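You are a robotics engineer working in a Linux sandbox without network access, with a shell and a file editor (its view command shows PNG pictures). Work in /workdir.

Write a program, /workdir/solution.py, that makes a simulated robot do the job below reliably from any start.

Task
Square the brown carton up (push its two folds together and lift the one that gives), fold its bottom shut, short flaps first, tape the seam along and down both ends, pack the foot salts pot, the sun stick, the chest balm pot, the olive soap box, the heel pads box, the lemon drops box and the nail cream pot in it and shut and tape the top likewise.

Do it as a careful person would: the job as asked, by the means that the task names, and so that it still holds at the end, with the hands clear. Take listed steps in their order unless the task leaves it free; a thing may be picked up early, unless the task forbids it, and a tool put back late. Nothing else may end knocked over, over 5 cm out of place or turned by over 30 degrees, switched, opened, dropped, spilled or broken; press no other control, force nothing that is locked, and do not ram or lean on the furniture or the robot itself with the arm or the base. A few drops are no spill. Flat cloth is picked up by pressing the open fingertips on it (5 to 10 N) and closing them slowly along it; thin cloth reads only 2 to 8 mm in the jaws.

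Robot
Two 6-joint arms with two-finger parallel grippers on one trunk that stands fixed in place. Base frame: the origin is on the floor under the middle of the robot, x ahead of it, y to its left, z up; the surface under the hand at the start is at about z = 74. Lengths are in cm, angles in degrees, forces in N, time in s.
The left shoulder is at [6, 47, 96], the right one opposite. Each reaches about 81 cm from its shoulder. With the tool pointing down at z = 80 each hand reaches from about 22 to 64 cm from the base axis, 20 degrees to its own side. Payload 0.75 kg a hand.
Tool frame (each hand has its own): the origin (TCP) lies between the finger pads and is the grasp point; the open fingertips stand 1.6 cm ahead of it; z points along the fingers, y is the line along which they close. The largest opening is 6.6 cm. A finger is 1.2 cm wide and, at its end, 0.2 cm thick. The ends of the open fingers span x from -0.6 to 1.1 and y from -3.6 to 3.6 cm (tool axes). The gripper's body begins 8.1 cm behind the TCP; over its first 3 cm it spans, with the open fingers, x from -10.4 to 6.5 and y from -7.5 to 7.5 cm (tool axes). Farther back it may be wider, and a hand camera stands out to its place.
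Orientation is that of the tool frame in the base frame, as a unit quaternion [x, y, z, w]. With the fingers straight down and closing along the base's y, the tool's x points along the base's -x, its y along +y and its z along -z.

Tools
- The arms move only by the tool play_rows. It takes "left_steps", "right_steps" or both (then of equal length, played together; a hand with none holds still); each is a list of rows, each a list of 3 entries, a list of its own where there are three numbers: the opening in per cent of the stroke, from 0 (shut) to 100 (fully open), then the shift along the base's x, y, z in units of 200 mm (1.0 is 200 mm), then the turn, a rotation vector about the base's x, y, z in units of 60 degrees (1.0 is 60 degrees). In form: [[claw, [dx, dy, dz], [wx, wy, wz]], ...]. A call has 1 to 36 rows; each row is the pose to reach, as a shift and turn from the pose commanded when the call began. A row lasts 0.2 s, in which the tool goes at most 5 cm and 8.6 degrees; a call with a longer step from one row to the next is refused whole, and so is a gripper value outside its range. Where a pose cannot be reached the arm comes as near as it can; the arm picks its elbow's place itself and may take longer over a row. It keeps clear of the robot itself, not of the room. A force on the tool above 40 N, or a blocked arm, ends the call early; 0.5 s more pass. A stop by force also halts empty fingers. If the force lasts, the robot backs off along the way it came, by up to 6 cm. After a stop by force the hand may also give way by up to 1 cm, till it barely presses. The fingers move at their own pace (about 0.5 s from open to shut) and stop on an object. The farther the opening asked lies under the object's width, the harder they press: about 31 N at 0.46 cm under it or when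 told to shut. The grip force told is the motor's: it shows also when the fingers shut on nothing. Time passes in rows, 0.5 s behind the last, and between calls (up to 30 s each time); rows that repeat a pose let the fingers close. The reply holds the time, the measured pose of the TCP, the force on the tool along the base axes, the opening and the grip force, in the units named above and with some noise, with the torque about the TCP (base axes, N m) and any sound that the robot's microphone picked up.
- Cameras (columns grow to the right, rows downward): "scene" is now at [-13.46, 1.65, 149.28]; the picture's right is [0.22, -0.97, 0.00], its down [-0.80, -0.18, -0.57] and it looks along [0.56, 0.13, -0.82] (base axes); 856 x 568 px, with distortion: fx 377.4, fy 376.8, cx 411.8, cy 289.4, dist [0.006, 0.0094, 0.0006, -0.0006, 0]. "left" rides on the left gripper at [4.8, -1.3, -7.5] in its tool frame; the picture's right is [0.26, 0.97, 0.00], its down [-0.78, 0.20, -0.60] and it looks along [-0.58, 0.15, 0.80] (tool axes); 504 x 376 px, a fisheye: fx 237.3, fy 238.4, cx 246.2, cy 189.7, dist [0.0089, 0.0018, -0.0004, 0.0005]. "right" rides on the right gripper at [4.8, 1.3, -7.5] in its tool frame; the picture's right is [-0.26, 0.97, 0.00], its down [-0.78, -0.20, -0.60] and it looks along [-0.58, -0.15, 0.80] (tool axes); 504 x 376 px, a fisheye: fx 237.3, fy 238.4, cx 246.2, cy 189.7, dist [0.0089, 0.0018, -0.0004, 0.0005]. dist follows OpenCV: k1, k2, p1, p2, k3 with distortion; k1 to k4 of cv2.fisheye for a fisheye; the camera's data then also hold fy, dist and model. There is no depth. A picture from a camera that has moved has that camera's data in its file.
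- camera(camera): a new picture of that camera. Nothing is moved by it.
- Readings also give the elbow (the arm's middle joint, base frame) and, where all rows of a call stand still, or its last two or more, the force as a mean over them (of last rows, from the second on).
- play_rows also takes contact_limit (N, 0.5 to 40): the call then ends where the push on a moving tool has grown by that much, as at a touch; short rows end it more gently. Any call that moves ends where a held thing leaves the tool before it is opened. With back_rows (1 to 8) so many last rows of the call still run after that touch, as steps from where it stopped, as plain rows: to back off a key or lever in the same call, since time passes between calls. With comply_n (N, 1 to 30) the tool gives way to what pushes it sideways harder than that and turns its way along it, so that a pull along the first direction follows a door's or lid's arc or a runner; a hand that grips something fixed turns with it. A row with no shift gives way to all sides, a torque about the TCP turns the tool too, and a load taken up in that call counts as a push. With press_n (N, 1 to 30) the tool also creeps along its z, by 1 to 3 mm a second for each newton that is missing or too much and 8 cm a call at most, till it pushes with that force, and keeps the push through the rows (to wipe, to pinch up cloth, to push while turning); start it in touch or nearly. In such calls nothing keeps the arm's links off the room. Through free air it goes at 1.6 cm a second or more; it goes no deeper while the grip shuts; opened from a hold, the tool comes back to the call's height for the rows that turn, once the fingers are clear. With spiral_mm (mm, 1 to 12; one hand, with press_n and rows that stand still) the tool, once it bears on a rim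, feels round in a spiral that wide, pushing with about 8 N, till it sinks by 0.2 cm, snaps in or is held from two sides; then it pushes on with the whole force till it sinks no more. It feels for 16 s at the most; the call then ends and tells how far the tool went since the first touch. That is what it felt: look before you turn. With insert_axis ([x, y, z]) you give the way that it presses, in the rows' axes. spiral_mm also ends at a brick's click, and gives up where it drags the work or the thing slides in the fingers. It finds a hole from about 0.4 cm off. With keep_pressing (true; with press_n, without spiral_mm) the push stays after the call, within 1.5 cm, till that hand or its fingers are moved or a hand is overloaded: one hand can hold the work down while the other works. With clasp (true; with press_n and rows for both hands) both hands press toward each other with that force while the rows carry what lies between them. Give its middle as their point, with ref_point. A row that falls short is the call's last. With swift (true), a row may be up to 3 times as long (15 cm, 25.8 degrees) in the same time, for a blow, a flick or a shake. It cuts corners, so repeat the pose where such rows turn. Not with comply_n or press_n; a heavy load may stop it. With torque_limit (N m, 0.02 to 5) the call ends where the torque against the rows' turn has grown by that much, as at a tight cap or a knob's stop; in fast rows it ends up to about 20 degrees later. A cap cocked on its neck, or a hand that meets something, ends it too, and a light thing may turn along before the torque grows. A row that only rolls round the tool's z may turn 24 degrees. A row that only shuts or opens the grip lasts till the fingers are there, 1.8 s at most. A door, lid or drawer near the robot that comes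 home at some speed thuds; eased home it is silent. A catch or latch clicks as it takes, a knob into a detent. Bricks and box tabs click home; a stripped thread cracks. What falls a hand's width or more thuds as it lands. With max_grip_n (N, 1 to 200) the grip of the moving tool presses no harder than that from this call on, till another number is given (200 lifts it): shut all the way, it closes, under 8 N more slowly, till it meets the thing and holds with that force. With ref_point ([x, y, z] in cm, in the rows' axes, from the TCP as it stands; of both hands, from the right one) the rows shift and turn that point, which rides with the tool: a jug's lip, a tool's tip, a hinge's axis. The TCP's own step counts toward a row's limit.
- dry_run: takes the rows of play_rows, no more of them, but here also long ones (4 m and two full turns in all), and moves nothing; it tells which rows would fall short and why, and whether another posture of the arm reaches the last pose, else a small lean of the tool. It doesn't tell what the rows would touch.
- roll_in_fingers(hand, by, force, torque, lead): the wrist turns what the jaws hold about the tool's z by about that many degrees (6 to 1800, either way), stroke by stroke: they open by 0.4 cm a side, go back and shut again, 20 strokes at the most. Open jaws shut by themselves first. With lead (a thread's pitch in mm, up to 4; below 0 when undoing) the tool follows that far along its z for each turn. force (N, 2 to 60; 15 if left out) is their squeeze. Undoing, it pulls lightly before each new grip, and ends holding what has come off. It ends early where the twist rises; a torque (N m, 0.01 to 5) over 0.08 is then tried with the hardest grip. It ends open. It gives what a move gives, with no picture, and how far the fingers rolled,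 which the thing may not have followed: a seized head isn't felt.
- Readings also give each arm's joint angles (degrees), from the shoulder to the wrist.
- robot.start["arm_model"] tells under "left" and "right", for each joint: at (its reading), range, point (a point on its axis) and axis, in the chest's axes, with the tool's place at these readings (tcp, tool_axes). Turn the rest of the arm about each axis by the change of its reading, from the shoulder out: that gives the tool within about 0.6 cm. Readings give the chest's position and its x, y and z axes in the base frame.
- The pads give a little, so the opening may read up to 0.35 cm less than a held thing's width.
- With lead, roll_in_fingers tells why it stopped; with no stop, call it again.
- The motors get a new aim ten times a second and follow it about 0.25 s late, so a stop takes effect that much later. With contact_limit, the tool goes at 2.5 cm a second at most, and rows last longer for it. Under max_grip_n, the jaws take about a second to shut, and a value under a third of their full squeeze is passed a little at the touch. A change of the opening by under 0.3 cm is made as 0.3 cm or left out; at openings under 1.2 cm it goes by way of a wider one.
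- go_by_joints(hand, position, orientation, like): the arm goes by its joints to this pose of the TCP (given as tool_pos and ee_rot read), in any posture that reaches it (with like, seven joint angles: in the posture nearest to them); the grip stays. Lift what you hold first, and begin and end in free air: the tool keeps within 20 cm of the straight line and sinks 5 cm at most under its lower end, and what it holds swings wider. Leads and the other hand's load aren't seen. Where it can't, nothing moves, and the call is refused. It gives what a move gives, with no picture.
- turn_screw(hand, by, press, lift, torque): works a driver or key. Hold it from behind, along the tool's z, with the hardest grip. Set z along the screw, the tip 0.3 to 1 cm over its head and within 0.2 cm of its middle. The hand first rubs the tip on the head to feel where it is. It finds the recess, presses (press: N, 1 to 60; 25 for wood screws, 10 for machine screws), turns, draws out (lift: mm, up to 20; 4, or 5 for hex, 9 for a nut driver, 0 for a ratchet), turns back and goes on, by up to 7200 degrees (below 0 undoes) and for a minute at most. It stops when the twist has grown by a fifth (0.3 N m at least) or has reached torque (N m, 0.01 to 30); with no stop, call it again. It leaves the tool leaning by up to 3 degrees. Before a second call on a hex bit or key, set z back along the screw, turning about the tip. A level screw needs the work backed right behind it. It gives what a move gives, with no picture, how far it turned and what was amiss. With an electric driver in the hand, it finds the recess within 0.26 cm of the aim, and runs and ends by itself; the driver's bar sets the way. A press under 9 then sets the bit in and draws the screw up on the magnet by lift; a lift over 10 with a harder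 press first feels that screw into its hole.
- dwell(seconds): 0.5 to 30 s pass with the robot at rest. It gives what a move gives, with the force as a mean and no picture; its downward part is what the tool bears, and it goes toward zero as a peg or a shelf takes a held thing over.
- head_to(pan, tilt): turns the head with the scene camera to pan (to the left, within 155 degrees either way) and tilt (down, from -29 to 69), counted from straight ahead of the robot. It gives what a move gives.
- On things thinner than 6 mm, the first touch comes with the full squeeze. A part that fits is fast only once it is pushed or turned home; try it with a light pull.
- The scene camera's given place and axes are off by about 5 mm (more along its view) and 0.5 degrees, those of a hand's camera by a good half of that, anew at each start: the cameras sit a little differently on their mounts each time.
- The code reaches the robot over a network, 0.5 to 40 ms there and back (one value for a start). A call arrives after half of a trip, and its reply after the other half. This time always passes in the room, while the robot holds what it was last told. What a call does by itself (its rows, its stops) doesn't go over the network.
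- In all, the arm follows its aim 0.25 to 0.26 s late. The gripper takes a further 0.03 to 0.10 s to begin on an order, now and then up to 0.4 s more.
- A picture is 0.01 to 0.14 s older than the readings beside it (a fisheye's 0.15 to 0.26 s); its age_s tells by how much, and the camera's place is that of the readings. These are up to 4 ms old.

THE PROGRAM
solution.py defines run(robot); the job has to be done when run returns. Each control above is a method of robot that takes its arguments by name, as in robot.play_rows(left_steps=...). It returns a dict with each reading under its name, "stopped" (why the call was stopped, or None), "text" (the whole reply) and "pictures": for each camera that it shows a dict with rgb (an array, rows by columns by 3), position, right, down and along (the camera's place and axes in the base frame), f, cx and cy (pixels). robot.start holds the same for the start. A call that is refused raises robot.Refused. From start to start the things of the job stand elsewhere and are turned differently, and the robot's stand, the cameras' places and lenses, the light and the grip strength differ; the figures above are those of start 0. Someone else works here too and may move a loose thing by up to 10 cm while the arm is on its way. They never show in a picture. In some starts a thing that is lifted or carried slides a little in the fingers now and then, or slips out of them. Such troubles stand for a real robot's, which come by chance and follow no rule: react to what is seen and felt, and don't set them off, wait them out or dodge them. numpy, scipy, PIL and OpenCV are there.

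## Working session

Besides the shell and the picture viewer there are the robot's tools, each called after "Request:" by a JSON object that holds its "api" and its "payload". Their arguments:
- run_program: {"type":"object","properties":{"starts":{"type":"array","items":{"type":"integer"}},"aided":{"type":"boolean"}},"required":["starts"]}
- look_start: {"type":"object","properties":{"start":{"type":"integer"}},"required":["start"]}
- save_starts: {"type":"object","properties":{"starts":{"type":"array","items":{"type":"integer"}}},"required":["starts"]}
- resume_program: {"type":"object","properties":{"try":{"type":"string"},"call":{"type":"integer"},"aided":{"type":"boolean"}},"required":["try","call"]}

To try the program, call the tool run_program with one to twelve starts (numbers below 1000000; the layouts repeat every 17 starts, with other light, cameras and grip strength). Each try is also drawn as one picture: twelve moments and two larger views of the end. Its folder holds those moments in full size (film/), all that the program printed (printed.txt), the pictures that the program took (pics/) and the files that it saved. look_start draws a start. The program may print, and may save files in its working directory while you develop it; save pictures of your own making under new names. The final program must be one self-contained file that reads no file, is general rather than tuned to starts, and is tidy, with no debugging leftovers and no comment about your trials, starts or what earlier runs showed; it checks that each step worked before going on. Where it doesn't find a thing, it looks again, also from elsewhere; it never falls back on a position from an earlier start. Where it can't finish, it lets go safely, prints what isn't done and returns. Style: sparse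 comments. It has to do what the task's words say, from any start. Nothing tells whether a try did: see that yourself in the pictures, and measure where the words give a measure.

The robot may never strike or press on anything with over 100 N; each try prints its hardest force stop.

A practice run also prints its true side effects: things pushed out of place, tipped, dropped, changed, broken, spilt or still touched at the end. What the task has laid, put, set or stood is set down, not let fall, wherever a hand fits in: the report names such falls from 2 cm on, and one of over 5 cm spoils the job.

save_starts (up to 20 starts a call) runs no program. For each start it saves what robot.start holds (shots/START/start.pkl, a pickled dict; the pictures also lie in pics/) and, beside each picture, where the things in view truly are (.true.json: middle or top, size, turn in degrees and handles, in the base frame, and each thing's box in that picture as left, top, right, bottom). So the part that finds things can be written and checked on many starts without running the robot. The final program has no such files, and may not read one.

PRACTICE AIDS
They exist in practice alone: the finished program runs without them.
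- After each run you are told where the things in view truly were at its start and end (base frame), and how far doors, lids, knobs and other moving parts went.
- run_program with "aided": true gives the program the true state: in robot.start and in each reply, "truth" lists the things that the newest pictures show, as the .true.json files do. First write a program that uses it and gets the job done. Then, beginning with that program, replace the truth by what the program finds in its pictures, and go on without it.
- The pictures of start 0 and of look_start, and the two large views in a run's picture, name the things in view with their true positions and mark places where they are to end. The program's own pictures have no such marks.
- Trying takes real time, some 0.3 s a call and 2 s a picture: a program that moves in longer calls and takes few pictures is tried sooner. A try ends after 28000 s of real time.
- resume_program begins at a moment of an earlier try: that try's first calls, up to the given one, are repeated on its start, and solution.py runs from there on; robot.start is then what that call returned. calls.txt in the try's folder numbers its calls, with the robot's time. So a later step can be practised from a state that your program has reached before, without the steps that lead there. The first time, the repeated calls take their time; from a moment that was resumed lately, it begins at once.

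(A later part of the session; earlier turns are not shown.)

```bash
cd /workdir && cat L.py fake.py c14.py c15.py lib0.py
```

```text
import glob
exec(''.join(open(f).read() for f in sorted(glob.glob('/workdir/src/[a-y]_*.py'))))
CALL0=0
exec(open('/workdir/src/dev.py').read())
from PIL import Image
from mont import mont
def shots(run):
    run=glob.glob(f'/workdir/runs/{str(run).zfill(3)}*')[0]; out=[]
    with open(run+'/shots.pkl','rb') as f:
        while True:
            try: n,tag,cam,c,tr,r=pickle.load(f)
            except EOFError: return out
            c['rgb']=cv2.imdecode(c['rgb'],1); out.append((n,tag,cam,c,tr,r))
import tools
def view(S,target=(36,-9,92),f=700,w=504,h=376,cols=3):
    mont([tools.upright(s[3],list(target),f=f,w=w,h=h) if s[2]=='scene' else Image.fromarray(s[3]['rgb']).resize((w,h)) for s in S],'/workdir/v/a.png',cols,labels=[f'{s[0]} {s[1]}' for s in S])
HAND=np.array([(0,3.6,1.6),(0,-3.6,1.6)]+[(x,y,z) for x in (-2.5,2.5) for y in (-7.5,7.5) for z in (-8.1,-11)]+[(6.5,y,z) for y in (-2,2) for z in (-7.5,-11)]+[(-10.4,y,z) for y in (-3,3) for z in (-9,-15)]+[(x,y,-20) for x in (-4,4) for y in (-4,4)])
def clear(P):
    W=P.p+HAND@P.R.T; plat=np.maximum(W[:,0]-18.5,W[:,2]-83.3).min()
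    return min(plat,(W[2:,2]-74.9).min())
def track(side,way,q=None,first=None):
    Q=[]
    for P in way:
        S=postures(side,P.p,P.R)
        if not S: return None
        q=(S[first or 0] if q is None else min(S,key=lambda s:np.abs(s-q).max())); Q.append(q)
    return np.array(Q)
def marg(side,way):
    best=-99
    for f in (0,1):
        Q=track(side,way,first=f)
        if Q is not None: best=max(best,min(min(room(q) for q in Q),60-np.abs(np.diff(Q,axis=0)).max() if len(Q)>1 else 99))
    return best
def yawn(y): return vec(-sin(y),cos(y),0)

def shots(run,start=None):
    run=sorted(glob.glob(f'/workdir/runs/{str(run).zfill(3)}_start{"*" if start is None else start}'))[0]; out=[]
    with open(run+'/shots.pkl','rb') as f:
        while True:
            try: n,tag,cam,c,tr,r=pickle.load(f)
            except EOFError: return out
            c['rgb']=cv2.imdecode(c['rgb'],1); out.append((n,tag,cam,c,tr,r))
def ortho(v,x0,x1,y0,y1,z,ppc=10,F=None):
    xs=x1-np.arange(int((x1-x0)*ppc))/ppc; ys=y1-np.arange(int((y1-y0)*ppc))/ppc
    A,B=np.meshgrid(xs,ys,indexing='ij'); P=np.stack([A,B,np.full(A.shape,z)],-1)
    if F is not None: P=F[0]+P@F[1].T
    uv=v.project(P).astype(np.float32)
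    return cv2.remap(v.rgb,uv[...,0],uv[...,1],cv2.INTER_CUBIC)
def draw(d,s=None,scale=1):
    im=cv2.resize(d.view.rgb,None,fx=scale,fy=scale,interpolation=cv2.INTER_CUBIC)
    for i,m in enumerate(d.pixels[:,1]):
        if not d.shown[i] or np.abs(m).max()>3000: continue
        m=(m+.5)*scale-.5; cv2.circle(im,tuple(int(x*4) for x in m),5,(0,255,0) if s is None or s[i]>.25 else (255,0,255),-1,cv2.LINE_AA,2)
    return Image.fromarray(im)
def ck(run,start,name='ready'):
    return unflatten(pickle.load(open(f'/workdir/runs/{run:03d}_start{start}/ck_{name}.pkl','rb'))[1],{})
def trueview(j,s):
    v=View(s[3]); cam=s[2]
    v.p,v.R=v.nudged(j.body.head) if cam=='scene' else j.body.arms[cam].eye(v,np.delete(vec(*s[5][cam+'_joint angles']),2)); return v
import json
def truth(st):
    T={}
    for f in sorted(glob.glob(f'/workdir/shots/{st%17}/pics/*.true.json')):
        for t in json.load(open(f))['things']: T[t['name']]=t
    return T
def calibrated(st):
    from fake import Fake
    j=Job(Fake()); b=j.body; j.board,j.flat,b.head,A=pickle.load(open(f'/workdir/runs/063_start{st}/cal.pkl','rb'))
    for h,(o,m) in A.items(): b.arms[h].offset,b.arms[h].mount=o,m
    return j
from L import *
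class Fake:
    Refused=RuntimeError
    def __init__(s,q=None):
        s.q=q or {'left':vec(37.1,11.8,83.7,0,85.5,36.9),'right':vec(53.9,25.9,67.8,0,87.3,53.7)}; s.g=dict(left=6.59,right=6.59); s.t=0; s.log=[]; s.calls=0; s.tag=''; s.watch=None; s.start=s.reply()
    def reply(s):
        s.calls+=1; r={'stopped':None}
        for h in SIDE: r[h+'_joint angles']=np.insert(s.q[h],2,0); r[h+'_opening']=s.g[h]
        return r
    def note(s):
        s.log.append((s.tag,dict(s.q),dict(s.g)))
        if s.watch: s.watch(s)
    def play_rows(s,left_steps=None,right_steps=None,**o):
        W={h:w for h,w in (('left',left_steps),('right',right_steps)) if w}; P={h:forward(h,s.q[h]) for h in W}
        for i in range(len(list(W.values())[0])):
            for h,w in W.items():
                g,d,r=w[i]; Q=[wrap(q) for q in inverse(h,P[h][0]+20*vec(*d),turn(60*vec(*r))@P[h][1])]
                q=min(Q,key=lambda q:np.abs(q-s.q[h]).max())
                if room(q)<-.5 and q[2]>14 or np.abs(q-s.q[h]).max()>40 or q[4]*s.q[h][4]<0: print('BAD',s.tag,h,fm(s.q[h],0),fm(q,0))
                s.q[h]=q; s.g[h]=g*STROKE/100
            s.t+=.2; s.note()
        s.t+=.5; return s.reply()
    def go_by_joints(s,hand,position,orientation,like):
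        q=np.delete(like,2)
        for x in np.linspace(s.q[hand],q,6): s.q[hand]=x; s.note()
        s.t+=1.5; return s.reply()
    def head_to(s,**a): return s.reply()
    def dwell(s,seconds): s.t+=seconds; return s.reply()
from fake import *
import time,sys
def world(st):
    T=truth(st); j=Job(Fake()); b=j.body; tb=T['packing board']; j.board=vec(*tb['centre'][:2],wrap(tb['yaw']+90,180)); j.flat=j.board
    b.furniture=furniture(j.board[1]); b.furniture.insert(0, Block(vec(*j.board[:2], TABLE), rz(j.board[2]), vec(17, 47, BOARD - TABLE)))
    b.things={'carton': Block(vec(*j.flat[:2], BOARD), rz(j.flat[2]), vec(12.8, 18.6, 1.4))}
    v=View(pickle.load(open(f'shots/{st}/start.pkl','rb'))['pictures']['scene'])
    try: b.things['sheet']=find_sheet(v)
    except Failed: b.things['sheet']=Block(vec(78,0,87.4),ry(29.4),vec(.2,21,15)); print('nosheet')
    if st==7: b.things['sheet']=Block(vec(72.6,1.3,87.4),ry(29.4),vec(.2,21,15))
    j.note_gun(j.board+(2,-39,0))
    for it in j.items:
        t=T[it.name]; it.centre=vec(*t['centre']); it.axes=rz(t['yaw'])
        if t['tilt']>3: it.axes=rz(wrap(t['yaw']+90,180))@ry(t['tilt'])@rz(90)
        j.note(it)
    for a in (j.left,j.right): a.adrift=False; j.park(a)
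    return j
def one(st):
    j=world(st); out=f'{st} sheet{fm(j.body.things["sheet"].centre,0)}'
    for rnd in range(2):
      for it in [i for i in sorted(j.items,key=lambda i:-i.centre[0]) for _ in (0,1)]:
        if j.is_stored(it): continue
        t=time.time(); m=j.plan_storing(it)
        if m is None: out+=f'\n   {it.name[:4]} NONE'; continue
        pick=held_at(it,m.hold); t0=it.tilt; it.axes=m.put.R@m.hold.R.T; it.centre=m.put.p-it.axes@m.hold.p; j.note(it)
        if m.worth<2.7: out+=f'\n   {it.name[:4]} t{t0:.0f} {m.arm.side[0]} w{m.worth:.1f} z{fm(pick.R[:,2],2)} y{pick.R[2,1]:.2f} up{it.axes[2,2]:.0f} at{fm(it.centre-(0,j.board[1],0),0)} {time.time()-t:.1f}s'
    print(out,flush=True)
if __name__=='__main__':
  import multiprocessing as mp
  mp.Pool(2).map(one,[int(a) for a in sys.argv[1:]] or range(17),1)
from c14 import *
def strad(k,i,up,rho,w,s=4.5,sig=32):
    z=vec(0,-k*cos(sig),-sin(sig)); e=-X*cos(rho)+vec(0,-k*sin(sig),cos(sig))*sin(rho)
    return tip_at(vec(s-7.5,k*(11.2-i),up)+e*(w/2+.1),frame(z,k*e),w)
def inw(P,c,th,flip=0): return P._replace(p=c+rz(th)@P.p,R=rz(th)@P.R@rz(180*flip))
def score(j,arm,way,blocks):
    best=(-99,)
    for q in arm.postures(way[0]):
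        Q,least=arm.follow(q,way[1:])
        if least>-50:
            g=min(gap(arm.balls(x,3),blocks) for x in Q); best=max(best,(min(least,g*4),least,g,np.abs(np.array(Q)[:,4]).min()))
    return best
if __name__=='__main__':
  j=world(3); blocks=j.body.furniture+[j.body.things['sheet']]
  PH=[(-2,7,0,6.6),(2,6,0,6.6),(4.5,3.5,0,6.6),(4.5,-2,0,6.6)]+[(4.5,-2,r,6.6) for r in (30,60,95)]+[(4.5,0,95,5),(-3,3,95,5)]
  for top in (92.3,84.8):
   for c in ((37,0),(37,-10),(41,-8),(34,-12)):
    for th in (0,15,30,45):
        print(top,c,th,*[f"{a.side[0]}{f}:{fm(score(j,a,[inw(strad(a.sign,*p),vec(*c,top),th,f) for p in PH],blocks),0)}" for a in (j.left,j.right) for f in (0,1)])
import numpy as np, cv2, math, pickle
from scipy.spatial.transform import Rotation as Rot
np.set_printoptions(precision=2, suppress=True, linewidth=160)
A = lambda *a: np.array(a, float)
def unit(v):
    v = np.asarray(v, float); return v / np.linalg.norm(v)
def frame(z, y):
    z = unit(z); y = np.asarray(y, float); y = unit(y - z * (y @ z))
    return np.column_stack([np.cross(y, z), y, z])
def rot(axis, deg):
    return Rot.from_rotvec(unit(axis) * math.radians(deg)).as_matrix()
DOWN = frame([0, 0, -1], [0, 1, 0])
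class Bot:
    def __init__(s, robot):
        s.r = robot; s.last = robot.start
        s.cmd = {h: s.pose(h) for h in ('left', 'right')}
        s.grip = {h: min(100, s.last[h + '_opening'] / 6.59 * 100) for h in ('left', 'right')}
        if RESUME: s.cmd = {h: (np.array(p), np.array(R)) for h, (p, R) in RESUME[0].items()}; s.grip = RESUME[1]
    def pose(s, h):
        return np.array(s.last[h + '_tool_pos']), Rot.from_quat(s.last[h + '_ee_rot']).as_matrix()
    def path(s, h, way, v, w):
        p, R = s.cmd[h]; g = s.grip[h]; out = []
        for q, Q, gg in way:
            q = p if q is None else np.asarray(q, float); Q = R if Q is None else Q; gg = g if gg is None else gg
            rv = Rot.from_matrix(Q @ R.T).as_rotvec()
            n = max(1, math.ceil(np.linalg.norm(q - p) / v - 1e-6), math.ceil(math.degrees(np.linalg.norm(rv)) / w - 1e-6))
            for i in range(1, n + 1):
                out.append((p + (q - p) * i / n, Rot.from_rotvec(rv * i / n).as_matrix() @ R, gg))
            p, R, g = q, Q, gg
        return out
    def go(s, left=None, right=None, v=3.0, w=8.0, hold=0, **kw):
        P = {h: s.path(h, way, v, w) for h, way in (('left', left), ('right', right)) if way}
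        n = max(len(x) for x in P.values()) + hold
        for h in P: P[h] += [P[h][-1]] * (n - len(P[h]))
        for k in range(0, n, 36):
            args = {}
            for h in P:
                p0, R0 = s.cmd[h]
                args[h + '_steps'] = [[float(g), ((p - p0) / 20).tolist(), (Rot.from_matrix(R @ R0.T).as_rotvec() / math.radians(60)).tolist()] for p, R, g in P[h][k:k + 36]]
            s.last = s.r.play_rows(**args, **kw)
            for h in P:
                p, R, g = P[h][k:k + 36][-1]
                s.cmd[h] = (p, R); s.grip[h] = g
            if s.last['stopped']:
                print('STOP', s.last['stopped'][:90])
                for h in SIDE: s.cmd[h] = s.pose(h)
            with open('log.pkl', 'ab') as f: pickle.dump((dict(s.cmd), {k: v for k, v in s.last.items() if k not in ('pictures', 'text')}, dict(s.grip)), f)
            if s.last['stopped']: break
        return s.last
    def pic(s, c):
        s.last = {**s.last, **s.r.camera(camera=c)}
        return s.last['pictures'][c]
SIDE = {'left': 1, 'right': -1}
def Ry(a): return rot([0, 1, 0], a)
def Rz(a): return rot([0, 0, 1], a)
def Rx(a): return rot([1, 0, 0], a)
def ik(h, p, R, flip=False):
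    w = np.asarray(p, float) - 20 * R[:, 2] - A(6, 47 * SIDE[h], 96)
    q0 = math.degrees(math.atan2(w[1], w[0])); r = math.hypot(w[0], w[1]); d = np.linalg.norm(w)
    L1, L2 = 30.585, 30.0
    c = (d * d - L1 * L1 - L2 * L2) / (2 * L1 * L2)
    if c > 1: return None
    e = math.acos(max(-1, c))
    a = math.atan2(r, w[2]) - math.atan2(L2 * math.sin(e), L1 + L2 * math.cos(e))
    q1 = math.degrees(a) - 11.22; q2 = math.degrees(e) + 11.22
    M = (Rz(q0) @ Ry(q1 + q2)).T @ R
    q4 = math.degrees(math.acos(np.clip(M[2, 2], -1, 1)))
    q3 = math.degrees(math.atan2(M[1, 2], M[0, 2])); q5 = math.degrees(math.atan2(M[2, 1], -M[2, 0]))
    if flip: q3, q4, q5 = (q3 + 360) % 360 - 180, -q4, (q5 + 360) % 360 - 180
    k = -SIDE[h]
    return A(k * q0, q1, q2, k * q3, q4, k * q5)
LO = A(-175, -104, 2, -175, -105, -175); HI = A(175, 70, 178, 175, 126, 175)
def margin(q):
    return -99 if q is None else min((q - LO).min(), (HI - q).min(), q[2] - 14)
def camframe(h):
    k = SIDE[h]
    return A(4.8, -1.3 * k, -7.5), np.column_stack([unit([.26 * k, .97, 0]), unit([-.78, .2 * k, -.6]), unit([-.58, .15 * k, .8])])
def project(c, P):
    P = np.atleast_2d(np.asarray(P, float)) - c['position']
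    x, y, z = P @ c['right'], P @ c['down'], P @ c['along']
    k = c['dist']
    if c['model'] == 'fisheye':
        r = np.hypot(x, y) + 1e-9; t = np.arctan2(r, z); t2 = t * t
        s = t * (1 + t2 * (k[0] + t2 * (k[1] + t2 * (k[2] + t2 * k[3])))) / r
        u, v = x * s, y * s
    else:
        x, y = x / z, y / z; r2 = x * x + y * y
        s = 1 + r2 * (k[0] + r2 * (k[1] + r2 * k[4]))
        u = x * s + 2 * k[2] * x * y + k[3] * (r2 + 2 * x * x); v = y * s + k[2] * (r2 + 2 * y * y) + 2 * k[3] * x * y
    return np.stack([c['f'] * u + c['cx'], c['fy'] * v + c['cy']], -1)
def rays(c, uv):
    uv = np.atleast_2d(np.asarray(uv, float)).reshape(-1, 1, 2)
    K = np.array([[c['f'], 0, c['cx']], [0, c['fy'], c['cy']], [0, 0, 1]])
    if c['model'] == 'fisheye': n = cv2.fisheye.undistortPoints(uv, K, np.asarray(c['dist'], float))[:, 0]
    else: n = cv2.undistortPoints(uv, K, np.asarray(c['dist'], float))[:, 0]
    d = n[:, :1] * c['right'] + n[:, 1:] * c['down'] + c['along']
    return d / np.linalg.norm(d, axis=1, keepdims=True)
def on_z(c, uv, z):
    d = rays(c, uv)
    return c['position'] + d * ((z - c['position'][2]) / d[:, 2:3])
def truth(b):
    return {t['name'].replace('brown carton ', ''): t for t in b.last.get('truth', [])}
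def ang(b):
    T = truth(b)
    for n in ('left wall', 'right wall'):
        if n in T: return T[n]['now']
    return 180 - T['back wall']['now'] if 'back wall' in T else -1
def fm(v, n=1): return '(' + ','.join(f'{x:.{n}f}' for x in v) + ')'
def say(b, tag='', hs=('left', 'right')):
    L = b.last; s = f"[{tag}] t{L['time_s']}"
    for h in hs:
        s += f" {h[0]}:d{fm(b.pose(h)[0]-b.cmd[h][0])} F{fm(L[h+'_ft_force'],0)} o{L[h+'_opening']:.1f}"
    T = truth(b)
    s += f' | a={ang(b):.0f} ' + ' '.join(f"{''.join(w[0] for w in n.split()[:2])}={t['now']:.0f}" for n, t in sorted(T.items()) if 'flap' in n and abs(t['now']) > 1.5)
    if 'brown carton' in T: t = T['brown carton']; s += f" C{t['centre']} y{t['yaw']} t{t['tilt']}"
    for k in L:
        if 'sound' in k or 'hear' in k: s += f' {k}:{L[k]}'
    print(s)
def fk(h, q):
    k = -SIDE[h]
    R0 = Rz(k * q[0]); R1 = R0 @ Ry(q[1]); R2 = R1 @ Ry(q[2]); R3 = R2 @ Rz(k * q[3]); R4 = R3 @ Ry(q[4]); R5 = R4 @ Rz(k * q[5])
    s = A(6, 47 * SIDE[h], 96); e = s + R1 @ A(5.955, 0, 30); w = e + 30 * R2[:, 2]; p = w + 20 * R5[:, 2]
    ax = [k * R0[:, 2], R0[:, 1], R0[:, 1], k * R2[:, 2], R3[:, 1], k * R4[:, 2]]
    J = np.array([np.r_[np.cross(a, p - o) / 100, a] for a, o in zip(ax, (s, s, e, w, w, w))]).T
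    return p, R5, J, e, w
def tcp(tip,R): return np.array(tip,float)-1.6*R[:,2]
def lookat(h,eye,target,up=(0,0,1)):
    cp,C=camframe(h); a=unit(np.array(target,float)-eye); r=unit(np.cross(a,up)); W=np.column_stack([r,np.cross(a,r),a])
    U,_,Vt=np.linalg.svd(W@C.T); R=U@Vt
    return np.array(eye,float)-R@cp,R
def gunsay(b,tag):
    T=truth(b)
    s=f"[{tag}] t{b.last['time_s']} d{fm(b.pose('right')[0]-b.cmd['right'][0])} F{fm(b.last['right_ft_force'],0)} M{fm(b.last['right_wrist_torque'],2)} o{b.last['right_opening']:.2f} g{b.last['right_grip_force']:.0f}"
    for n,t in T.items():
        if 'tape' in n: s+=' '+str({k:v for k,v in t.items() if k not in('box',)})
    print(s)
def gunframe(t,lean):
    t=unit(t); l=math.radians(lean); z=A(0,0,1)
    u=-(z*math.cos(l)+t*math.sin(l)); v=z*math.sin(l)-t*math.cos(l)
    return np.column_stack([u,v,np.cross(u,v)])
def guntrue(b,sg=1):
    t=truth(b)['red tape gun']; p,R=b.pose('right'); h=A(*t['handles'][0]); d=A(*t['centre'])-h
    v=R[:,1]*sg; u=unit(d-(d@v)*v); G=np.column_stack([u,v,np.cross(u,v)])
    return h+23.5*u-3.3*v,G
def flaps(b):
    return ' '.join(f"{''.join(w[0] for w in n.split()[:2])}={t['now']:.0f}" for n,t in sorted(truth(b).items()) if 'flap' in n)
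def joints(b,h): return np.delete(A(*b.last[h+'_joint angles']),2)
def jway(b,h,*poses,n=24):
    q=ik(h,*b.cmd[h]); q=joints(b,h) if q is None else q; out=[]
    for p,R,g in poses:
        q1=ik(h,p,R); assert margin(q1)>0,(h,p,q1)
        m=max(1,math.ceil(np.abs(q1-q).max()/4))
        out+=[(*fk(h,q+(q1-q)*i/m)[:2],g) for i in range(1,m+1)]; q=q1
    return out
def chk(h,way,tag=''):
    Q=[ik(h,p,R) for p,R,g in way]
    if any(q is None for q in Q): print(tag,h,'UNREACHABLE',[i for i,q in enumerate(Q) if q is None]); return
    Q=np.array(Q); print(tag,h,'min',fm(Q.min(0),0),'max',fm(Q.max(0),0))
Z=A(0,0,1)
def tbox(b):
    T=truth(b); P={k:A(*T[k+' bottom flap']['pivot']) for k in ('left','right','front','back') if k+' bottom flap' in T}
    if 'left' in P and 'right' in P: c=(P['left']+P['right'])/2; n=unit(P['left']-P['right'])
    else:
        c=(P['front']+P['back'])/2; n=unit(np.cross(Z,P['back']-P['front']))
    return A(c[0],c[1],92.2),unit(n*A(1,1,0))
def yawn(yaw): return A(-math.sin(math.radians(yaw)),math.cos(math.radians(yaw)),0)
def strad(c,n,h,i,up,s,rho,w,far=0,sig=26):
    m=np.cross(n,Z)*(-1 if far else 1); f=-1 if far else 1
    k=SIDE[h]; g=math.radians(sig); p=math.radians(rho)
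    z=-k*n*math.cos(g)-Z*math.sin(g); u=-k*n*math.sin(g)+Z*math.cos(g)
    e=-m*math.cos(p)+u*math.sin(p); R=frame(z,k*e*f)
    return (tcp(c+k*(11.2-i)*n-(7.5-s)*m+up*Z+e*(w/2+.1),R),R,min(100,w/.066))
def holdpose(c,n,i,up,w,sig=24):
    g=math.radians(sig); R=frame(-n*math.cos(g)-Z*math.sin(g),-np.cross(n,Z))
    return (tcp(c+(11.2-i)*n+up*Z,R),R,min(100,w/.066))
def edgepinch(c,n,h,far,th,g,i=3.2,r=5.8,sig=20):
    k=SIDE[h]; f=1 if far else -1; m=np.cross(n,Z); t=math.radians(th); s=math.radians(sig)
    a=Z*math.cos(t)-f*m*math.sin(t); z=-k*n*math.cos(s)-a*math.sin(s); R=frame(z,np.cross(z,a))
    return (tcp(c+.4*Z+7.7*f*m+r*a+k*(11.2-i)*n,R),R,g)
def flat(c,n,h,i,q,up,w,sig=24):
    k=SIDE[h]; g=math.radians(sig); m=np.cross(n,Z); R=frame(-k*n*math.cos(g)-Z*math.sin(g),-k*m)
    return (tcp(c+k*(11.2-i)*n+q*m+up*Z,R),R,min(100,w/.066))
def guntrue(b,sg=1):
    t=truth(b)['red tape gun']; p,R=b.pose('right'); h=A(*t['handles'][0]); d=unit(A(*t['centre'])-h)
    w=unit(np.cross(d,R[:,1]*sg)); u=rot(w,-10.2)@d; G=np.column_stack([u,np.cross(w,u),w])
    return h+23.5*u-3.3*G[:,1],G
def ikn(h,p,R,q0):
    best=None
    for f in (0,1):
        q=ik(h,p,R,f)
        if q is None or margin(q)<=0: continue
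        d=np.abs(q-q0).max()+(100 if margin(q)<10 else 0)
        if best is None or d<best[0]: best=(d,q)
    assert best,(h,p,ik(h,p,R))
    return best[1]
def jway(b,h,*poses,step=5):
    q=ikn(h,*b.cmd[h],joints(b,h)); out=[]
    for p,R,g in poses:
        q1=ikn(h,p,R,q); m=max(1,math.ceil(np.abs(q1-q).max()/step))
        out+=[(*fk(h,q+(q1-q)*i/m)[:2],g) for i in range(1,m+1)]; q=q1
    return out
def diag(c,n,s,q,up,az=50,sig=19):
    m=np.cross(n,Z); a=math.radians(az); g=math.radians(sig); d=-n*math.cos(a)-m*math.sin(a)
    R=frame(d*math.cos(g)-Z*math.sin(g),np.cross(d,Z))
    return (tcp(c+s*n+q*m+up*Z,R),R,0)
```

```bash
cd /workdir && ls runs | tr '\n' ' '; for r in 025 027 031; do echo "=== $r"; f=$(ls -d runs/${r}_*|head -1); awk '/^def run/{p=1} p' $f/solution.py | head -120; done
```

```text
002_start0 003_start0 004_start0 005_start0 006_start3 007_start3 008_start3 009_start3 010_start3 011_start3 012_start3 013_start3 014_start3 015_start3 016_start3 017_start3 018_start0 019_start0 020_start0 021_start0 022_start3 023_start3 024_start3 025_start3 026_start3 027_start3 028_start3 029_start3 030_start3 031_start3 032_start3 033_start3 034_start3 035_start3 036_start3 037_start3 038_start3 039_start3 040_start3 041_start3 042_start3 043_start3 044_start3 045_start3 046_start3 047_start3 048_start3 049_start3 049_start5 050_start3 051_start3 052_start3 053_start3 054_start3 055_start3 056_start3 057_start3 058_start3 059_start3 060_start3 061_start3 062_start3 062_start5 062_start8 063_start0 063_start10 063_start13 063_start16 063_start2 063_start3 063_start7 063_start9 064_start13 064_start16 064_start2 065_start13 === 025
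def run(robot):
    b=Bot(robot); b.pic('scene'); b.grip['right']=0
    c0=A(41.5,-6.5,82.55); B0=np.column_stack([[0,-1,0],[0,0,1],[-1,0,0]]).astype(float)
    psi=math.radians(30)
    R0=frame([math.cos(psi),math.sin(psi),0],[0,0,-1]); p0=tcp([33.3,-9,90.0],R0)
    po,Ro=B0.T@(p0-c0),B0.T@R0
    corners=np.array([[i*11.2,j*7.7,k*12.7] for i in(-1,1) for j in(-1,1) for k in(-1,1)])
    def at(tip,yaw,clear,xy=(38,-3)):
        B=Rz(yaw)@Ry(tip)@B0; c=A(*xy,74.9+clear-(corners@B.T)[:,2].min())
        return (c+B@po,B@Ro,0)
    b.go(right=[at(90,y,3) for y in range(-30,1,5)],v=1.5,w=6)
    b.go(right=[at(90,0,-0.5)],v=.7,hold=1)
    p,R=b.cmd['right']; b.go(right=[(p,R,50)],hold=2); b.go(right=[(p-8*R[:,2],R,50),(p-8*R[:,2]+A(-4,-14,0),R,50)],v=2); b.pic('scene'); say(b,'free',('right',))
    T=truth(b); W={h:A(*T[h+' bottom flap']['pivot']) for h in SIDE}; print(W)
    def hand(h,a,r,off=0.6):
        k=SIDE[h]; t=math.radians(a); s=math.radians(np.interp(a,[0,90,135],[35,50,65]))
        R=frame([0,-k*math.cos(s),-math.sin(s)],[-k,0,0])
        tip=W[h]+r*A(0,-k*math.sin(t),math.cos(t))+off*A(0,k*math.cos(t),math.sin(t))
        return (tcp(tip,R),R,0)
    rad=lambda a: np.interp(a,[0,60,100,135],[5.5,5.5,4.2,3.5])
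    both=lambda L,**k: b.go(left=[hand('left',*a) for a in L],right=[hand('right',*a) for a in L],**k)
    for h in SIDE: chk(h,[hand(h,a,rad(a)) for a in range(0,136,5)])
    b.go(**{h:jway(b,h,hand(h,0,7,5)) for h in SIDE},v=4)
    a0=0
    for a1,hold in ((45,0),(95,0),(95,15),(120,0),(145,0),(145,15)):
        both([(a,rad(a)) for a in np.linspace(a0,a1,int((a1-a0)/7)+2)],v=1,hold=2); b.pic('scene'); say(b,f'at{a1}')
        if hold: b.last=robot.dwell(seconds=hold); say(b,'held')
        both([(a,rad(a),1.5) for a in np.linspace(a1,0,8)],v=2,hold=2); b.pic('scene'); print('  rest',flaps(b))
=== 027
def run(robot):
    b=Bot(robot); b.pic('scene')
    W=A(38,8.6,92.2); n=A(0,-1,0)
    def tw(a,r,g,tool=None,side=0):
        t=math.radians(a); e=n*math.sin(t)+A(0,0,1)*math.cos(t); u=math.radians(a if tool is None else tool)
        R=frame(-(n*math.sin(u)+A(0,0,1)*math.cos(u)),[0,1,0])
        return (tcp(W+r*e+A(side,0,0),R),R,g)
    def rep(tag): b.pic('scene'); say(b,tag,('right',)); print('   M',b.last['right_wrist_torque'],'tool tilt',math.degrees(math.asin(b.pose('right')[1][1,2])))
    p,R,_=tw(0,4.5,100,30); print(R[:,0],ik('right',p,R))
    b.go(right=[(b.pose('right')[0]+A(0,0,6),None,100)]); b.go(right=jway(b,'right',(p+A(0,-1,7),R,100)),v=4)
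    b.go(right=[(p,R,100)],v=2); rep('at')
    b.go(right=[tw(15,4.5,0,30)],hold=4); rep('pinch')
    for a in (30,45,60):
        b.go(right=[tw(x,4.5,0) for x in (a-10,a-5,a) if x>=30],v=1,w=4,hold=2); rep(a)
    b.go(right=[tw(60,4.5,100)],hold=4); rep('open')
    b.go(right=[tw(45,5,100,55)],hold=2); b.go(right=[tw(45,11,100,45)],hold=2); rep('free')
=== 031
def run(robot):
    b=Bot(robot); b.pic('scene'); b.grip={'left':45,'right':45}
    c,n=tbox(b); m=np.cross(n,Z)
    def hand(h,i,up,s,rho,w,sig=32,sg=1):
        k=SIDE[h]; g=math.radians(sig); p=math.radians(rho)
        z=-k*n*math.cos(g)-Z*math.sin(g); u=-k*n*math.sin(g)+Z*math.cos(g)
        e=-m*math.cos(p)+u*math.sin(p); R=frame(z,k*e*sg)
        return (tcp(c+k*(11.2-i)*n-(7.5-s)*m+up*Z+e*(w/2+.1),R),R,min(100,w/.066))
    ph1=[(-2,7,4.5,0,6.6),(2,6,4.5,0,6.6),(4.5,3.5,4.5,0,6.6),(4.8,1,4.5,0,6.6),(4.5,-2,4.5,0,6.6)]
    ph2=[(4.5,-2,4.5,r,6.6) for r in (15,30,45,55)]
    ph3=[(4.5,-2,4.5,r,6.6) for r in (65,75,85,95)]
    ph4=[(4.5,-2,4.5,95,w) for w in (5.5,4.5,3.5,2.8)]
    for sg in (1,-1):
        for h in SIDE: chk(h,[hand(h,*a,sg=sg) for a in ph1+ph2+ph3],str(sg)+fm(hand(h,*ph1[0],sg=sg)[1][:,0]))
    best=max((1,-1),key=lambda sg:min(margin(ik(h,*hand(h,*a,sg=sg)[:2])) for h in SIDE for a in ph1+ph2+ph3))
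    b.go(**{h:jway(b,h,hand(h,*ph1[0],sg=best)) for h in SIDE},v=4)
    for ph in (ph1,ph2,ph3,ph4,[(4.5,0,4.5,95,5),(-3,3,4.5,95,5)]):
        b.go(**{h:[hand(h,*a,sg=best) for a in ph] for h in SIDE},v=1,w=6,hold=2); b.pic('scene'); say(b,ph[-1])
```

```bash
cd /workdir && for r in 052 061; do echo "=== $r"; f=$(ls -d runs/${r}_*|head -1); awk '/^RESUME/{p=1} p' $f/solution.py | cut -c1-260 | head -120; done; ls old
```

```text
=== 052
RESUME=({'left': ([34.10641053014647, -8.082517977235312, 91.22090904713146], [[0.046196640316957395, -0.9898816498972527, 0.13416478532058512], [-0.32227394188805386, -0.14189545164202066, -0.935951487622752], [0.9455185755993171, 4.161670293754912e-19, -0.32
def gunframe(t,lean):
    u=-(Z*cos(lean)+t*sin(lean)); v=Z*sin(lean)-t*cos(lean); return np.column_stack([u,v,np.cross(u,v)])
def diag(c,n,s,q,up,az=50,sig=19):
    m=np.cross(n,Z); d=-n*cos(az)-m*sin(az); return tip_at(c+s*n+q*m+up*Z,frame(d*cos(sig)-Z*sin(sig),np.cross(d,Z)),0)
po,Ro=vec(-19.02,3.35,-1.22),frame(vec(.57,0,-.82),-Y); ROLLER=Ro.T@-po
def run(robot):
    robot=Spy(robot)
    if STATE: b=restore(STATE,robot)
    else:
        b=Body(robot)
        for h,(p,R) in RESUME[0].items():
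            a=b.arms[h]; a.sent=np.array(p),np.array(R); a.aim=Pose(*a.sent); a.q=inverse(h,*a.sent,a.joints); a.grip=0
        b.right.load=4.2,Ro.T@(vec(-11,4,0)-po)
    b.picture('scene'); c,n=vec(37.4,-9.35,92.2),unit(vec(-.85,.53,0)); m=np.cross(n,Z); B=np.column_stack([n,m,Z])
    off=vec(0,.35,.2)
    def T(s,dz,l,fn=0,fz=0): G=gunframe(n,l); return Pose(c+B@vec(s,0,dz)+B@off+G@po,G@Ro,0,(fn*n+fz*Z,ROLLER))
    def rep(tag,cam=0):
        b.picture('scene'); s=f'{robot.n} {tag} read {fm((b.right.p+b.right.R@ROLLER-c)@B)}'
        try: c1,n1=tbox(b)
        except KeyError: c1,n1=c,n
        if 'red tape gun' in robot.T:
            o,G=guntrue(b); B1=np.column_stack([n1,np.cross(n1,Z),Z]); u=G[:,0]@B1
            rep.e=(o-c1)@B1; s+=f' true {fm((o-c1)@B1)} lean {atan(-u[0],-u[2]):.0f} side {57*u[1]:.0f} box{fm(((c1-c)@B)[:2])}'
        print(s,flaps(b)[:11],*b.sounds); b.sounds=[]
        if cam: b.picture('left')
    def mv(*p,cam=0): b.go(right=T(*p),speed=.7,spin=4,hold=1); rep(p,cam)
    def free(*p): b.go(right=T(*p),speed=1.5); b.settle('right'); rep(('free',p))
    robot.n=max(robot.n,203)
    if not STATE:
        b.go(right=T(-16,5,10)); free(-14.5,-3.8,-8)
        mv(-12,-3.8,-8,7); mv(-12,-1.3,-8,7); mv(-12,1.2,-8,7); mv(-12.3,3.5,0,2); free(-9.7,3,0); mv(-9.7,1.8,0,0,-6); mv(-6.5,1.8,0,0,-6); mv(-3,1.8,0,0,-6)
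        b.go(left=[diag(c,n,2.5,-2,2),diag(c,n,0,5.5,2),diag(c,n,0,5.5,-1.5)],speed=1,hold=2)
        mv(.5,1.8,0,0,-6); mv(3.5,1.8,0,0,-6); mv(6.5,1.8,0,0,-6); mv(9.6,1.8,0,0,-6); save(b,'top')
    mv(10.3,3,0); mv(12,3,60); mv(13.5,1.5,60); free(13.5,-.4,60)
    mv(12,-.4,60,-6); mv(12,-2.7,60,-6); mv(12,-5,60,-6); save(b,'wall')
    mv(14,-6,55); mv(19,-5,45); mv(23,0,35,cam=1)
    c,n=tbox(b)
    b.go(left=[diag(c,n,0,5.5,4),diag(c,n,5,12,12)])
    P=Pose(vec(39.3,-47.6,77),rz(189)@DOWN,0)
    b.go(right=T(20,12,35)); b.go(right=b.swing('right',shifted(P,25*Z))); b.go(right=shifted(P,13*Z)); b.settle('right')
    b.go(right=shifted(P,.3*Z),speed=1); b.right.load=None; b.go(right=P._replace(grip=5),hold=3); b.go(right=shifted(P,15*Z)._replace(grip=5)); b.right.bias[:]=0; b.settle('right','left')
    b.picture('right'); print(robot.T.get('red tape gun')); b.picture('scene'); b.picture('left'); print(flaps(b)); save(b,'taped')
=== 061
e1.py
k1.py
k10.py
k11.py
k12.py
k13.py
k14.py
k2.py
k3.py
k4.py
k5.py
k6.py
k7.py
k8.py
k9.py
kin.py
mk.py
res.txt
src61
sv.py
```

```bash
cd /workdir && tail -42 runs/061_start3/solution.py | cut -c1-280; echo ======; tail -30 runs/024_start3/solution.py | cut -c1-260; echo =====;  tail -40 runs/022_start3/solution.py | cut -c1-260; cat tools.py mont.py
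```

```text
FROM='moved'
def boxframe(yaw): return np.column_stack([vec(-sin(yaw),cos(yaw),0),vec(cos(yaw),sin(yaw),0),Z])
def cup(k,c,B,p,sy,g=5,out=0,F=0,j=1):
    n,m,u=B.T; d=k*unit(n+j*m)
    return tip_at(c+k*(11.4*n+j*7.9*m)+(out-2.5+.6*abs(sin(p)))*d,frame(-d*cos(p)-u*sin(p),sy*np.cross(d,u)),g,(-k*F*unit(11.4*n+j*7.9*m),TIP*Z))
def poke(o,c,q,z,lean=20,g=0):
    return tip_at(c+q*o+z*Z,frame(-Z*cos(lean)-o*sin(lean),np.cross(o,Z)),g)
def rollway(cc,yaw,y1,c1,p1=38):
    pts=np.array([(i*11.4,j*7.9,z) for i in (1,-1) for j in (1,-1) for z in (-10.8,7.1)]); way=[]; D=unit(vec(11.4,7.9,0))
    for t in np.linspace(0,1,37):
        r=186*t; Bt=boxframe(yaw+(y1-yaw)*t)@turn(-r*D); ct=cc*(1-t)+c1*t; ct[2]=74.9+2.5-(pts@Bt.T)[:,2].min()
        way.append((ct,Bt,(30 if t<.5 else p1)*cos(r)))
    return way
def run(robot):
    robot=Spy(robot); b=restore(STATE,robot); b.picture('scene')
    def rep(tag):
        b.picture('scene'); t=robot.T.get('brown carton',{}); print(robot.n,tag,[fm(a.p-a.aim.p) for a in (b.left,b.right)],' '.join(f for f in flaps(b).split() if f[1]=='t'),t.get('centre'),t.get('yaw'),t.get('tilt'),*b.sounds); b.sounds=[]
    def both(way,**kw): return b.go(**{h:[w[h] for w in way] for h in SIDE},**kw)
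    if FROM=='moved':
        c,n=tbox(b); yaw=atan(-n[0],n[1]); cc=c-6.5*Z; B=boxframe(yaw)
        W=lambda cc,B,p,**kw:{h:cup(k,cc,B,p,-k,**kw) for h,k in SIDE.items()}
        way=[W(*w,F=8) for w in rollway(cc,yaw,5,vec(38,0,0))]
        b.go(right=shifted(b.right.aim,3*Z),left=shifted(b.left.aim,vec(0,3,4)))
        for h,p in W(cc+12*Z,B,35,out=6).items(): b.swing(h,p,[w[h] for w in way])
        b.go(**W(cc,B,30,out=4)); b.settle('left','right'); both([W(cc,B,30,out=1.5),W(cc,B,30),W(cc,B,30,F=8)],speed=.7,hold=1)
        both(way); rep(180); ct=vec(38,0,81.7); Bt=boxframe(5)@turn(-180*unit(vec(11.4,7.9,0)))
        both([W(ct,Bt,-38,F=8),W(ct,Bt,-38,F=2)],speed=.6); rep('down'); both([W(ct,Bt,-38,g=6.5),W(ct,Bt,-38,g=6.5,out=4.5)],speed=1.5); both([W(ct+14*Z,Bt,-38,g=6.5,out=5)]); rep('free'); save(b,'turned')
    c,n=tbox(b,'top'); m=np.cross(n,Z); m*=np.sign(m[1]); print(c,m)
    P=lambda q,z,**kw:{h:poke(k*m,c,q,z,**kw) for h,k in SIDE.items()}
    if FROM!='opened':
        arc=lambda a,r=6:P(7.7+r*sin(a)-.9*cos(a),.3+r*cos(a)+.5*sin(a),lean=np.interp(a,(0,60),(20,10)))
        for h,p in P(6,12).items(): b.swing(h,p,[arc(0)[h],arc(110)[h]])
        b.settle('left','right'); b.go(**P(5.5,6.3)); b.settle('left','right'); rep('in')
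        for a0,a1 in ((0,15),(15,45),(45,90),(90,120)):
            both([arc(a) for a in np.arange(a0,a1+1,15)],speed=.8,hold=1); rep(a1)
            if a1 in (45,90): both([arc(a) for a in np.arange(a1,-1,-15)]); rep('rest'); both([arc(a) for a in np.arange(0,a1+1,15)])
        both([arc(a) for a in np.arange(a1,29,-15)]); b.go(**P(11,12)); rep('rest'); b.take(robot.dwell(seconds=20)); rep('later'); save(b,'opened')
    b.go(**P(17.5,10,lean=25)); b.go(**P(17.5,1.5,lean=25)); b.settle('left','right')
    for way in ([(13,3)],[(10,5)],[(8,5.8)],[(6,5.5)],[(4.5,4.8)]):
        both([P(*w,lean=25) for w in way],speed=.8,hold=1); rep(way)
        if way[0][0]<9: b.go(**P(13,6,lean=25)); rep('rest')
    b.go(**P(15,12,lean=25)); save(b,'restored')
======
        m=max(1,math.ceil(np.abs(q1-q).max()/4))
        out+=[(*fk(h,q+(q1-q)*i/m)[:2],g) for i in range(1,m+1)]; q=q1
    return out
def chk(h,way,tag=''):
    Q=[ik(h,p,R) for p,R,g in way]
    if any(q is None for q in Q): print(tag,h,'UNREACHABLE',[i for i,q in enumerate(Q) if q is None]); return
    Q=np.array(Q); print(tag,h,'min',fm(Q.min(0),0),'max',fm(Q.max(0),0))
def run(robot):
    b=Bot(robot); b.pic('scene')
    c0=A(41.5,-6.5,82.55); B0=np.column_stack([[0,-1,0],[0,0,1],[-1,0,0]]).astype(float)
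    psi=math.radians(30)
    for sg in (1,-1):
        R=frame([math.cos(psi),math.sin(psi),0],[0,0,sg]); p=tcp([33.3,-9,90.0],R)
        if R[1,0]<0: R0,p0=R,p
    po,Ro=B0.T@(p0-c0),B0.T@R0
    corners=np.array([[i*11.2,j*7.7,k*12.7] for i in(-1,1) for j in(-1,1) for k in(-1,1)])
    def at(tip,yaw,clear,xy=(40,-6)):
        B=Rz(yaw)@Ry(tip)@B0; c=A(*xy,74.9+clear-(corners@B.T)[:,2].min())
        return (c+B@po,B@Ro,0)
    chk('right',[at(t,-t/3,3) for t in range(0,91,5)]+[at(90,y,3) for y in range(-35,-91,-5)])
    pr=b.pose('right')[0]
    b.go(right=[(pr+A(-5,-3,8),None,60)]); b.go(right=jway(b,'right',(p0-8*R0[:,2]+A(0,-8,8),R0,60))+[(p0-7*R0[:,2],R0,60)],v=3); say(b,'pre',('right',))
    b.go(right=[(p0,R0,60)],v=1.5); say(b,'at',('right',))
    b.go(right=[(p0,R0,0)],hold=3); b.pic('scene'); say(b,'pinch',('right',))
    b.go(right=[at(0,0,3,c0[:2])]+[at(t,-t/3,3) for t in range(5,46,5)],v=1.5,w=6); b.pic('scene'); say(b,'45',('right',))
    b.go(right=[at(t,-t/3,3) for t in range(50,91,5)],v=1.5,w=6); b.pic('scene'); say(b,'90',('right',))
    b.go(right=[at(90,y,3) for y in range(-35,-91,-5)],v=1.5,w=6); b.pic('scene'); say(b,'yaw',('right',))
    b.go(right=[at(90,-90,-0.5)],v=.7,hold=1); b.pic('scene'); say(b,'down',('right',))
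    p,R=b.cmd['right']; b.go(right=[(p,R,50)],hold=2); b.go(right=[(p-8*R[:,2],R,50)],v=2); b.pic('scene'); say(b,'free',('right',))
    print({n:(t['centre'],t.get('now')) for n,t in truth(b).items() if 'wall' in n or 'flap' in n})
=====
def lookat(h,eye,target,up=(0,0,1)):
    cp,C=camframe(h); a=unit(np.array(target,float)-eye); r=unit(np.cross(a,up)); W=np.column_stack([r,np.cross(a,r),a])
    U,_,Vt=np.linalg.svd(W@C.T); R=U@Vt
    return np.array(eye,float)-R@cp,R
def gunsay(b,tag):
    T=truth(b)
    s=f"[{tag}] t{b.last['time_s']} d{fm(b.pose('right')[0]-b.cmd['right'][0])} F{fm(b.last['right_ft_force'],0)} M{fm(b.last['right_wrist_torque'],2)} o{b.last['right_opening']:.2f} g{b.last['right_grip_force']:.0f}"
    for n,t in T.items():
        if 'tape' in n: s+=' '+str({k:v for k,v in t.items() if k not in('box',)})
    print(s)
def gunframe(t,lean):
    t=unit(t); l=math.radians(lean); z=A(0,0,1)
    u=-(z*math.cos(l)+t*math.sin(l)); v=z*math.sin(l)-t*math.cos(l)
    return np.column_stack([u,v,np.cross(u,v)])
def guntrue(b,sg=1):
    t=truth(b)['red tape gun']; p,R=b.pose('right'); h=A(*t['handles'][0]); d=A(*t['centre'])-h
    v=R[:,1]*sg; u=unit(d-(d@v)*v); G=np.column_stack([u,v,np.cross(u,v)])
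    return h+23.5*u-3.3*v,G
def run(robot):
    b=Bot(robot); b.pic('scene'); say(b,'start')
    print(b.pose('left')[0],b.pose('right')[0])
    c0=A(41.5,-6.5,82.6)
    def hand(h,c,phi,gap):
        k=SIDE[h]; M=Ry(phi)
        R=frame(-A(-.5,.707*k,.5),A(.707,0,.707)*-k)
        return (tcp(c+M@A(0,k*gap,0),M@R),M@R,100)
    for h in SIDE:
        for phi in (0,45,90):
            p,R,_=hand(h,c0+A(0,0,5),phi,11); print(h,phi,ik(h,p,R),R[:,0])
    up=A(0,0,12)
    both=lambda L,**k: b.go(left=[hand('left',*a) for a in L],right=[hand('right',*a) for a in L],**k)
    b.go(left=[(b.pose('left')[0]*A(1,1,0)+A(0,0,98),None,100)],right=[(b.pose('right')[0]*A(1,1,0)+A(0,0,98),None,100)])
    both([(c0+up,0,16)],v=4); both([(c0,0,14)],v=2); say(b,'beside')
    both([(c0,0,9.6)],v=.7,hold=2); b.pic('scene'); say(b,'clasp')
    both([(c0+A(0,0,9),0,9.6)],v=1,hold=1); b.pic('scene'); say(b,'lift')
    both([(c0+A(0,0,10),p,9.6) for p in range(5,91,5)],v=1.5,w=5,hold=1); b.pic('scene'); say(b,'turned')
    print({n:(t['centre'],t.get('now')) for n,t in truth(b).items() if 'wall' in n or 'flap' in n})
    both([(c0+A(0,0,4.4),90,9.6)],v=.7,hold=2); b.pic('scene'); say(b,'down')
    both([(c0+A(0,0,4.6),90,15)],v=1); both([(c0+A(0,0,16),90,20)],v=3); b.pic('scene'); say(b,'free')
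    print({n:(t['centre'],t.get('now')) for n,t in truth(b).items() if 'wall' in n or 'flap' in n})
from lib0 import *
from mont import *
import json,glob
def load(f):
    c=json.load(open(f.replace('.png','.json')))
    for k in ('position','right','down','along','dist'): c[k]=np.array(c[k],float)
    c['rgb']=np.array(Image.open(f).convert('RGB')); return c
def ortho(c,x0,x1,y0,y1,z,ppc=10):
    xs=x1-np.arange(int((x1-x0)*ppc))/ppc; ys=y1-np.arange(int((y1-y0)*ppc))/ppc
    X,Y=np.meshgrid(xs,ys,indexing='ij')
    uv=project(c,np.stack([X.ravel(),Y.ravel(),np.full(X.size,z)],1)).astype(np.float32).reshape(*X.shape,2)
    return cv2.remap(c['rgb'],uv[...,0],uv[...,1],cv2.INTER_CUBIC)
def upright(c,target=None,f=450,w=640,h=480):
    a=c['along'] if target is None else unit(np.array(target)-c['position'])
    r=np.cross(a,[0,0,1]); r=unit(r) if np.linalg.norm(r)>.15 else A(0,-1,0); r=unit(r-a*(r@a)); d=np.cross(a,r)
    U,V=np.meshgrid(np.arange(w)-w/2,np.arange(h)-h/2)
    P=c['position']+(U[...,None]*r+V[...,None]*d+f*a).reshape(-1,3)
    uv=project(c,P).astype(np.float32).reshape(h,w,2)
    return Image.fromarray(cv2.remap(c['rgb'],uv[...,0],uv[...,1],cv2.INTER_CUBIC))
def lastrun(): return sorted(glob.glob('runs/*'))[-1]
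def readlog(run):
    out=[]
    with open(run+'/log.pkl','rb') as f:
        while True:
            try: out.append(pickle.load(f))
            except EOFError: return out
import sys
from PIL import Image, ImageDraw
def mont(files,out,cols,crop=None,scale=1.0,labels=None):
    ims=[]
    for i,f in enumerate(files):
        im=Image.open(f).convert('RGB') if isinstance(f,str) else f
        if crop: im=im.crop(crop)
        if scale!=1: im=im.resize((int(im.width*scale),int(im.height*scale)),Image.LANCZOS)
        d=ImageDraw.Draw(im); d.text((3,3),str(labels[i] if labels else (f if isinstance(f,str) else i))[-40:],fill=(255,255,0))
        ims.append(im)
    w=max(i.width for i in ims);h=max(i.height for i in ims)
    rows=(len(ims)+cols-1)//cols
    M=Image.new('RGB',(w*cols,h*rows))
    for i,im in enumerate(ims): M.paste(im,((i%cols)*w,(i//cols)*h))
    M.save(out)
```

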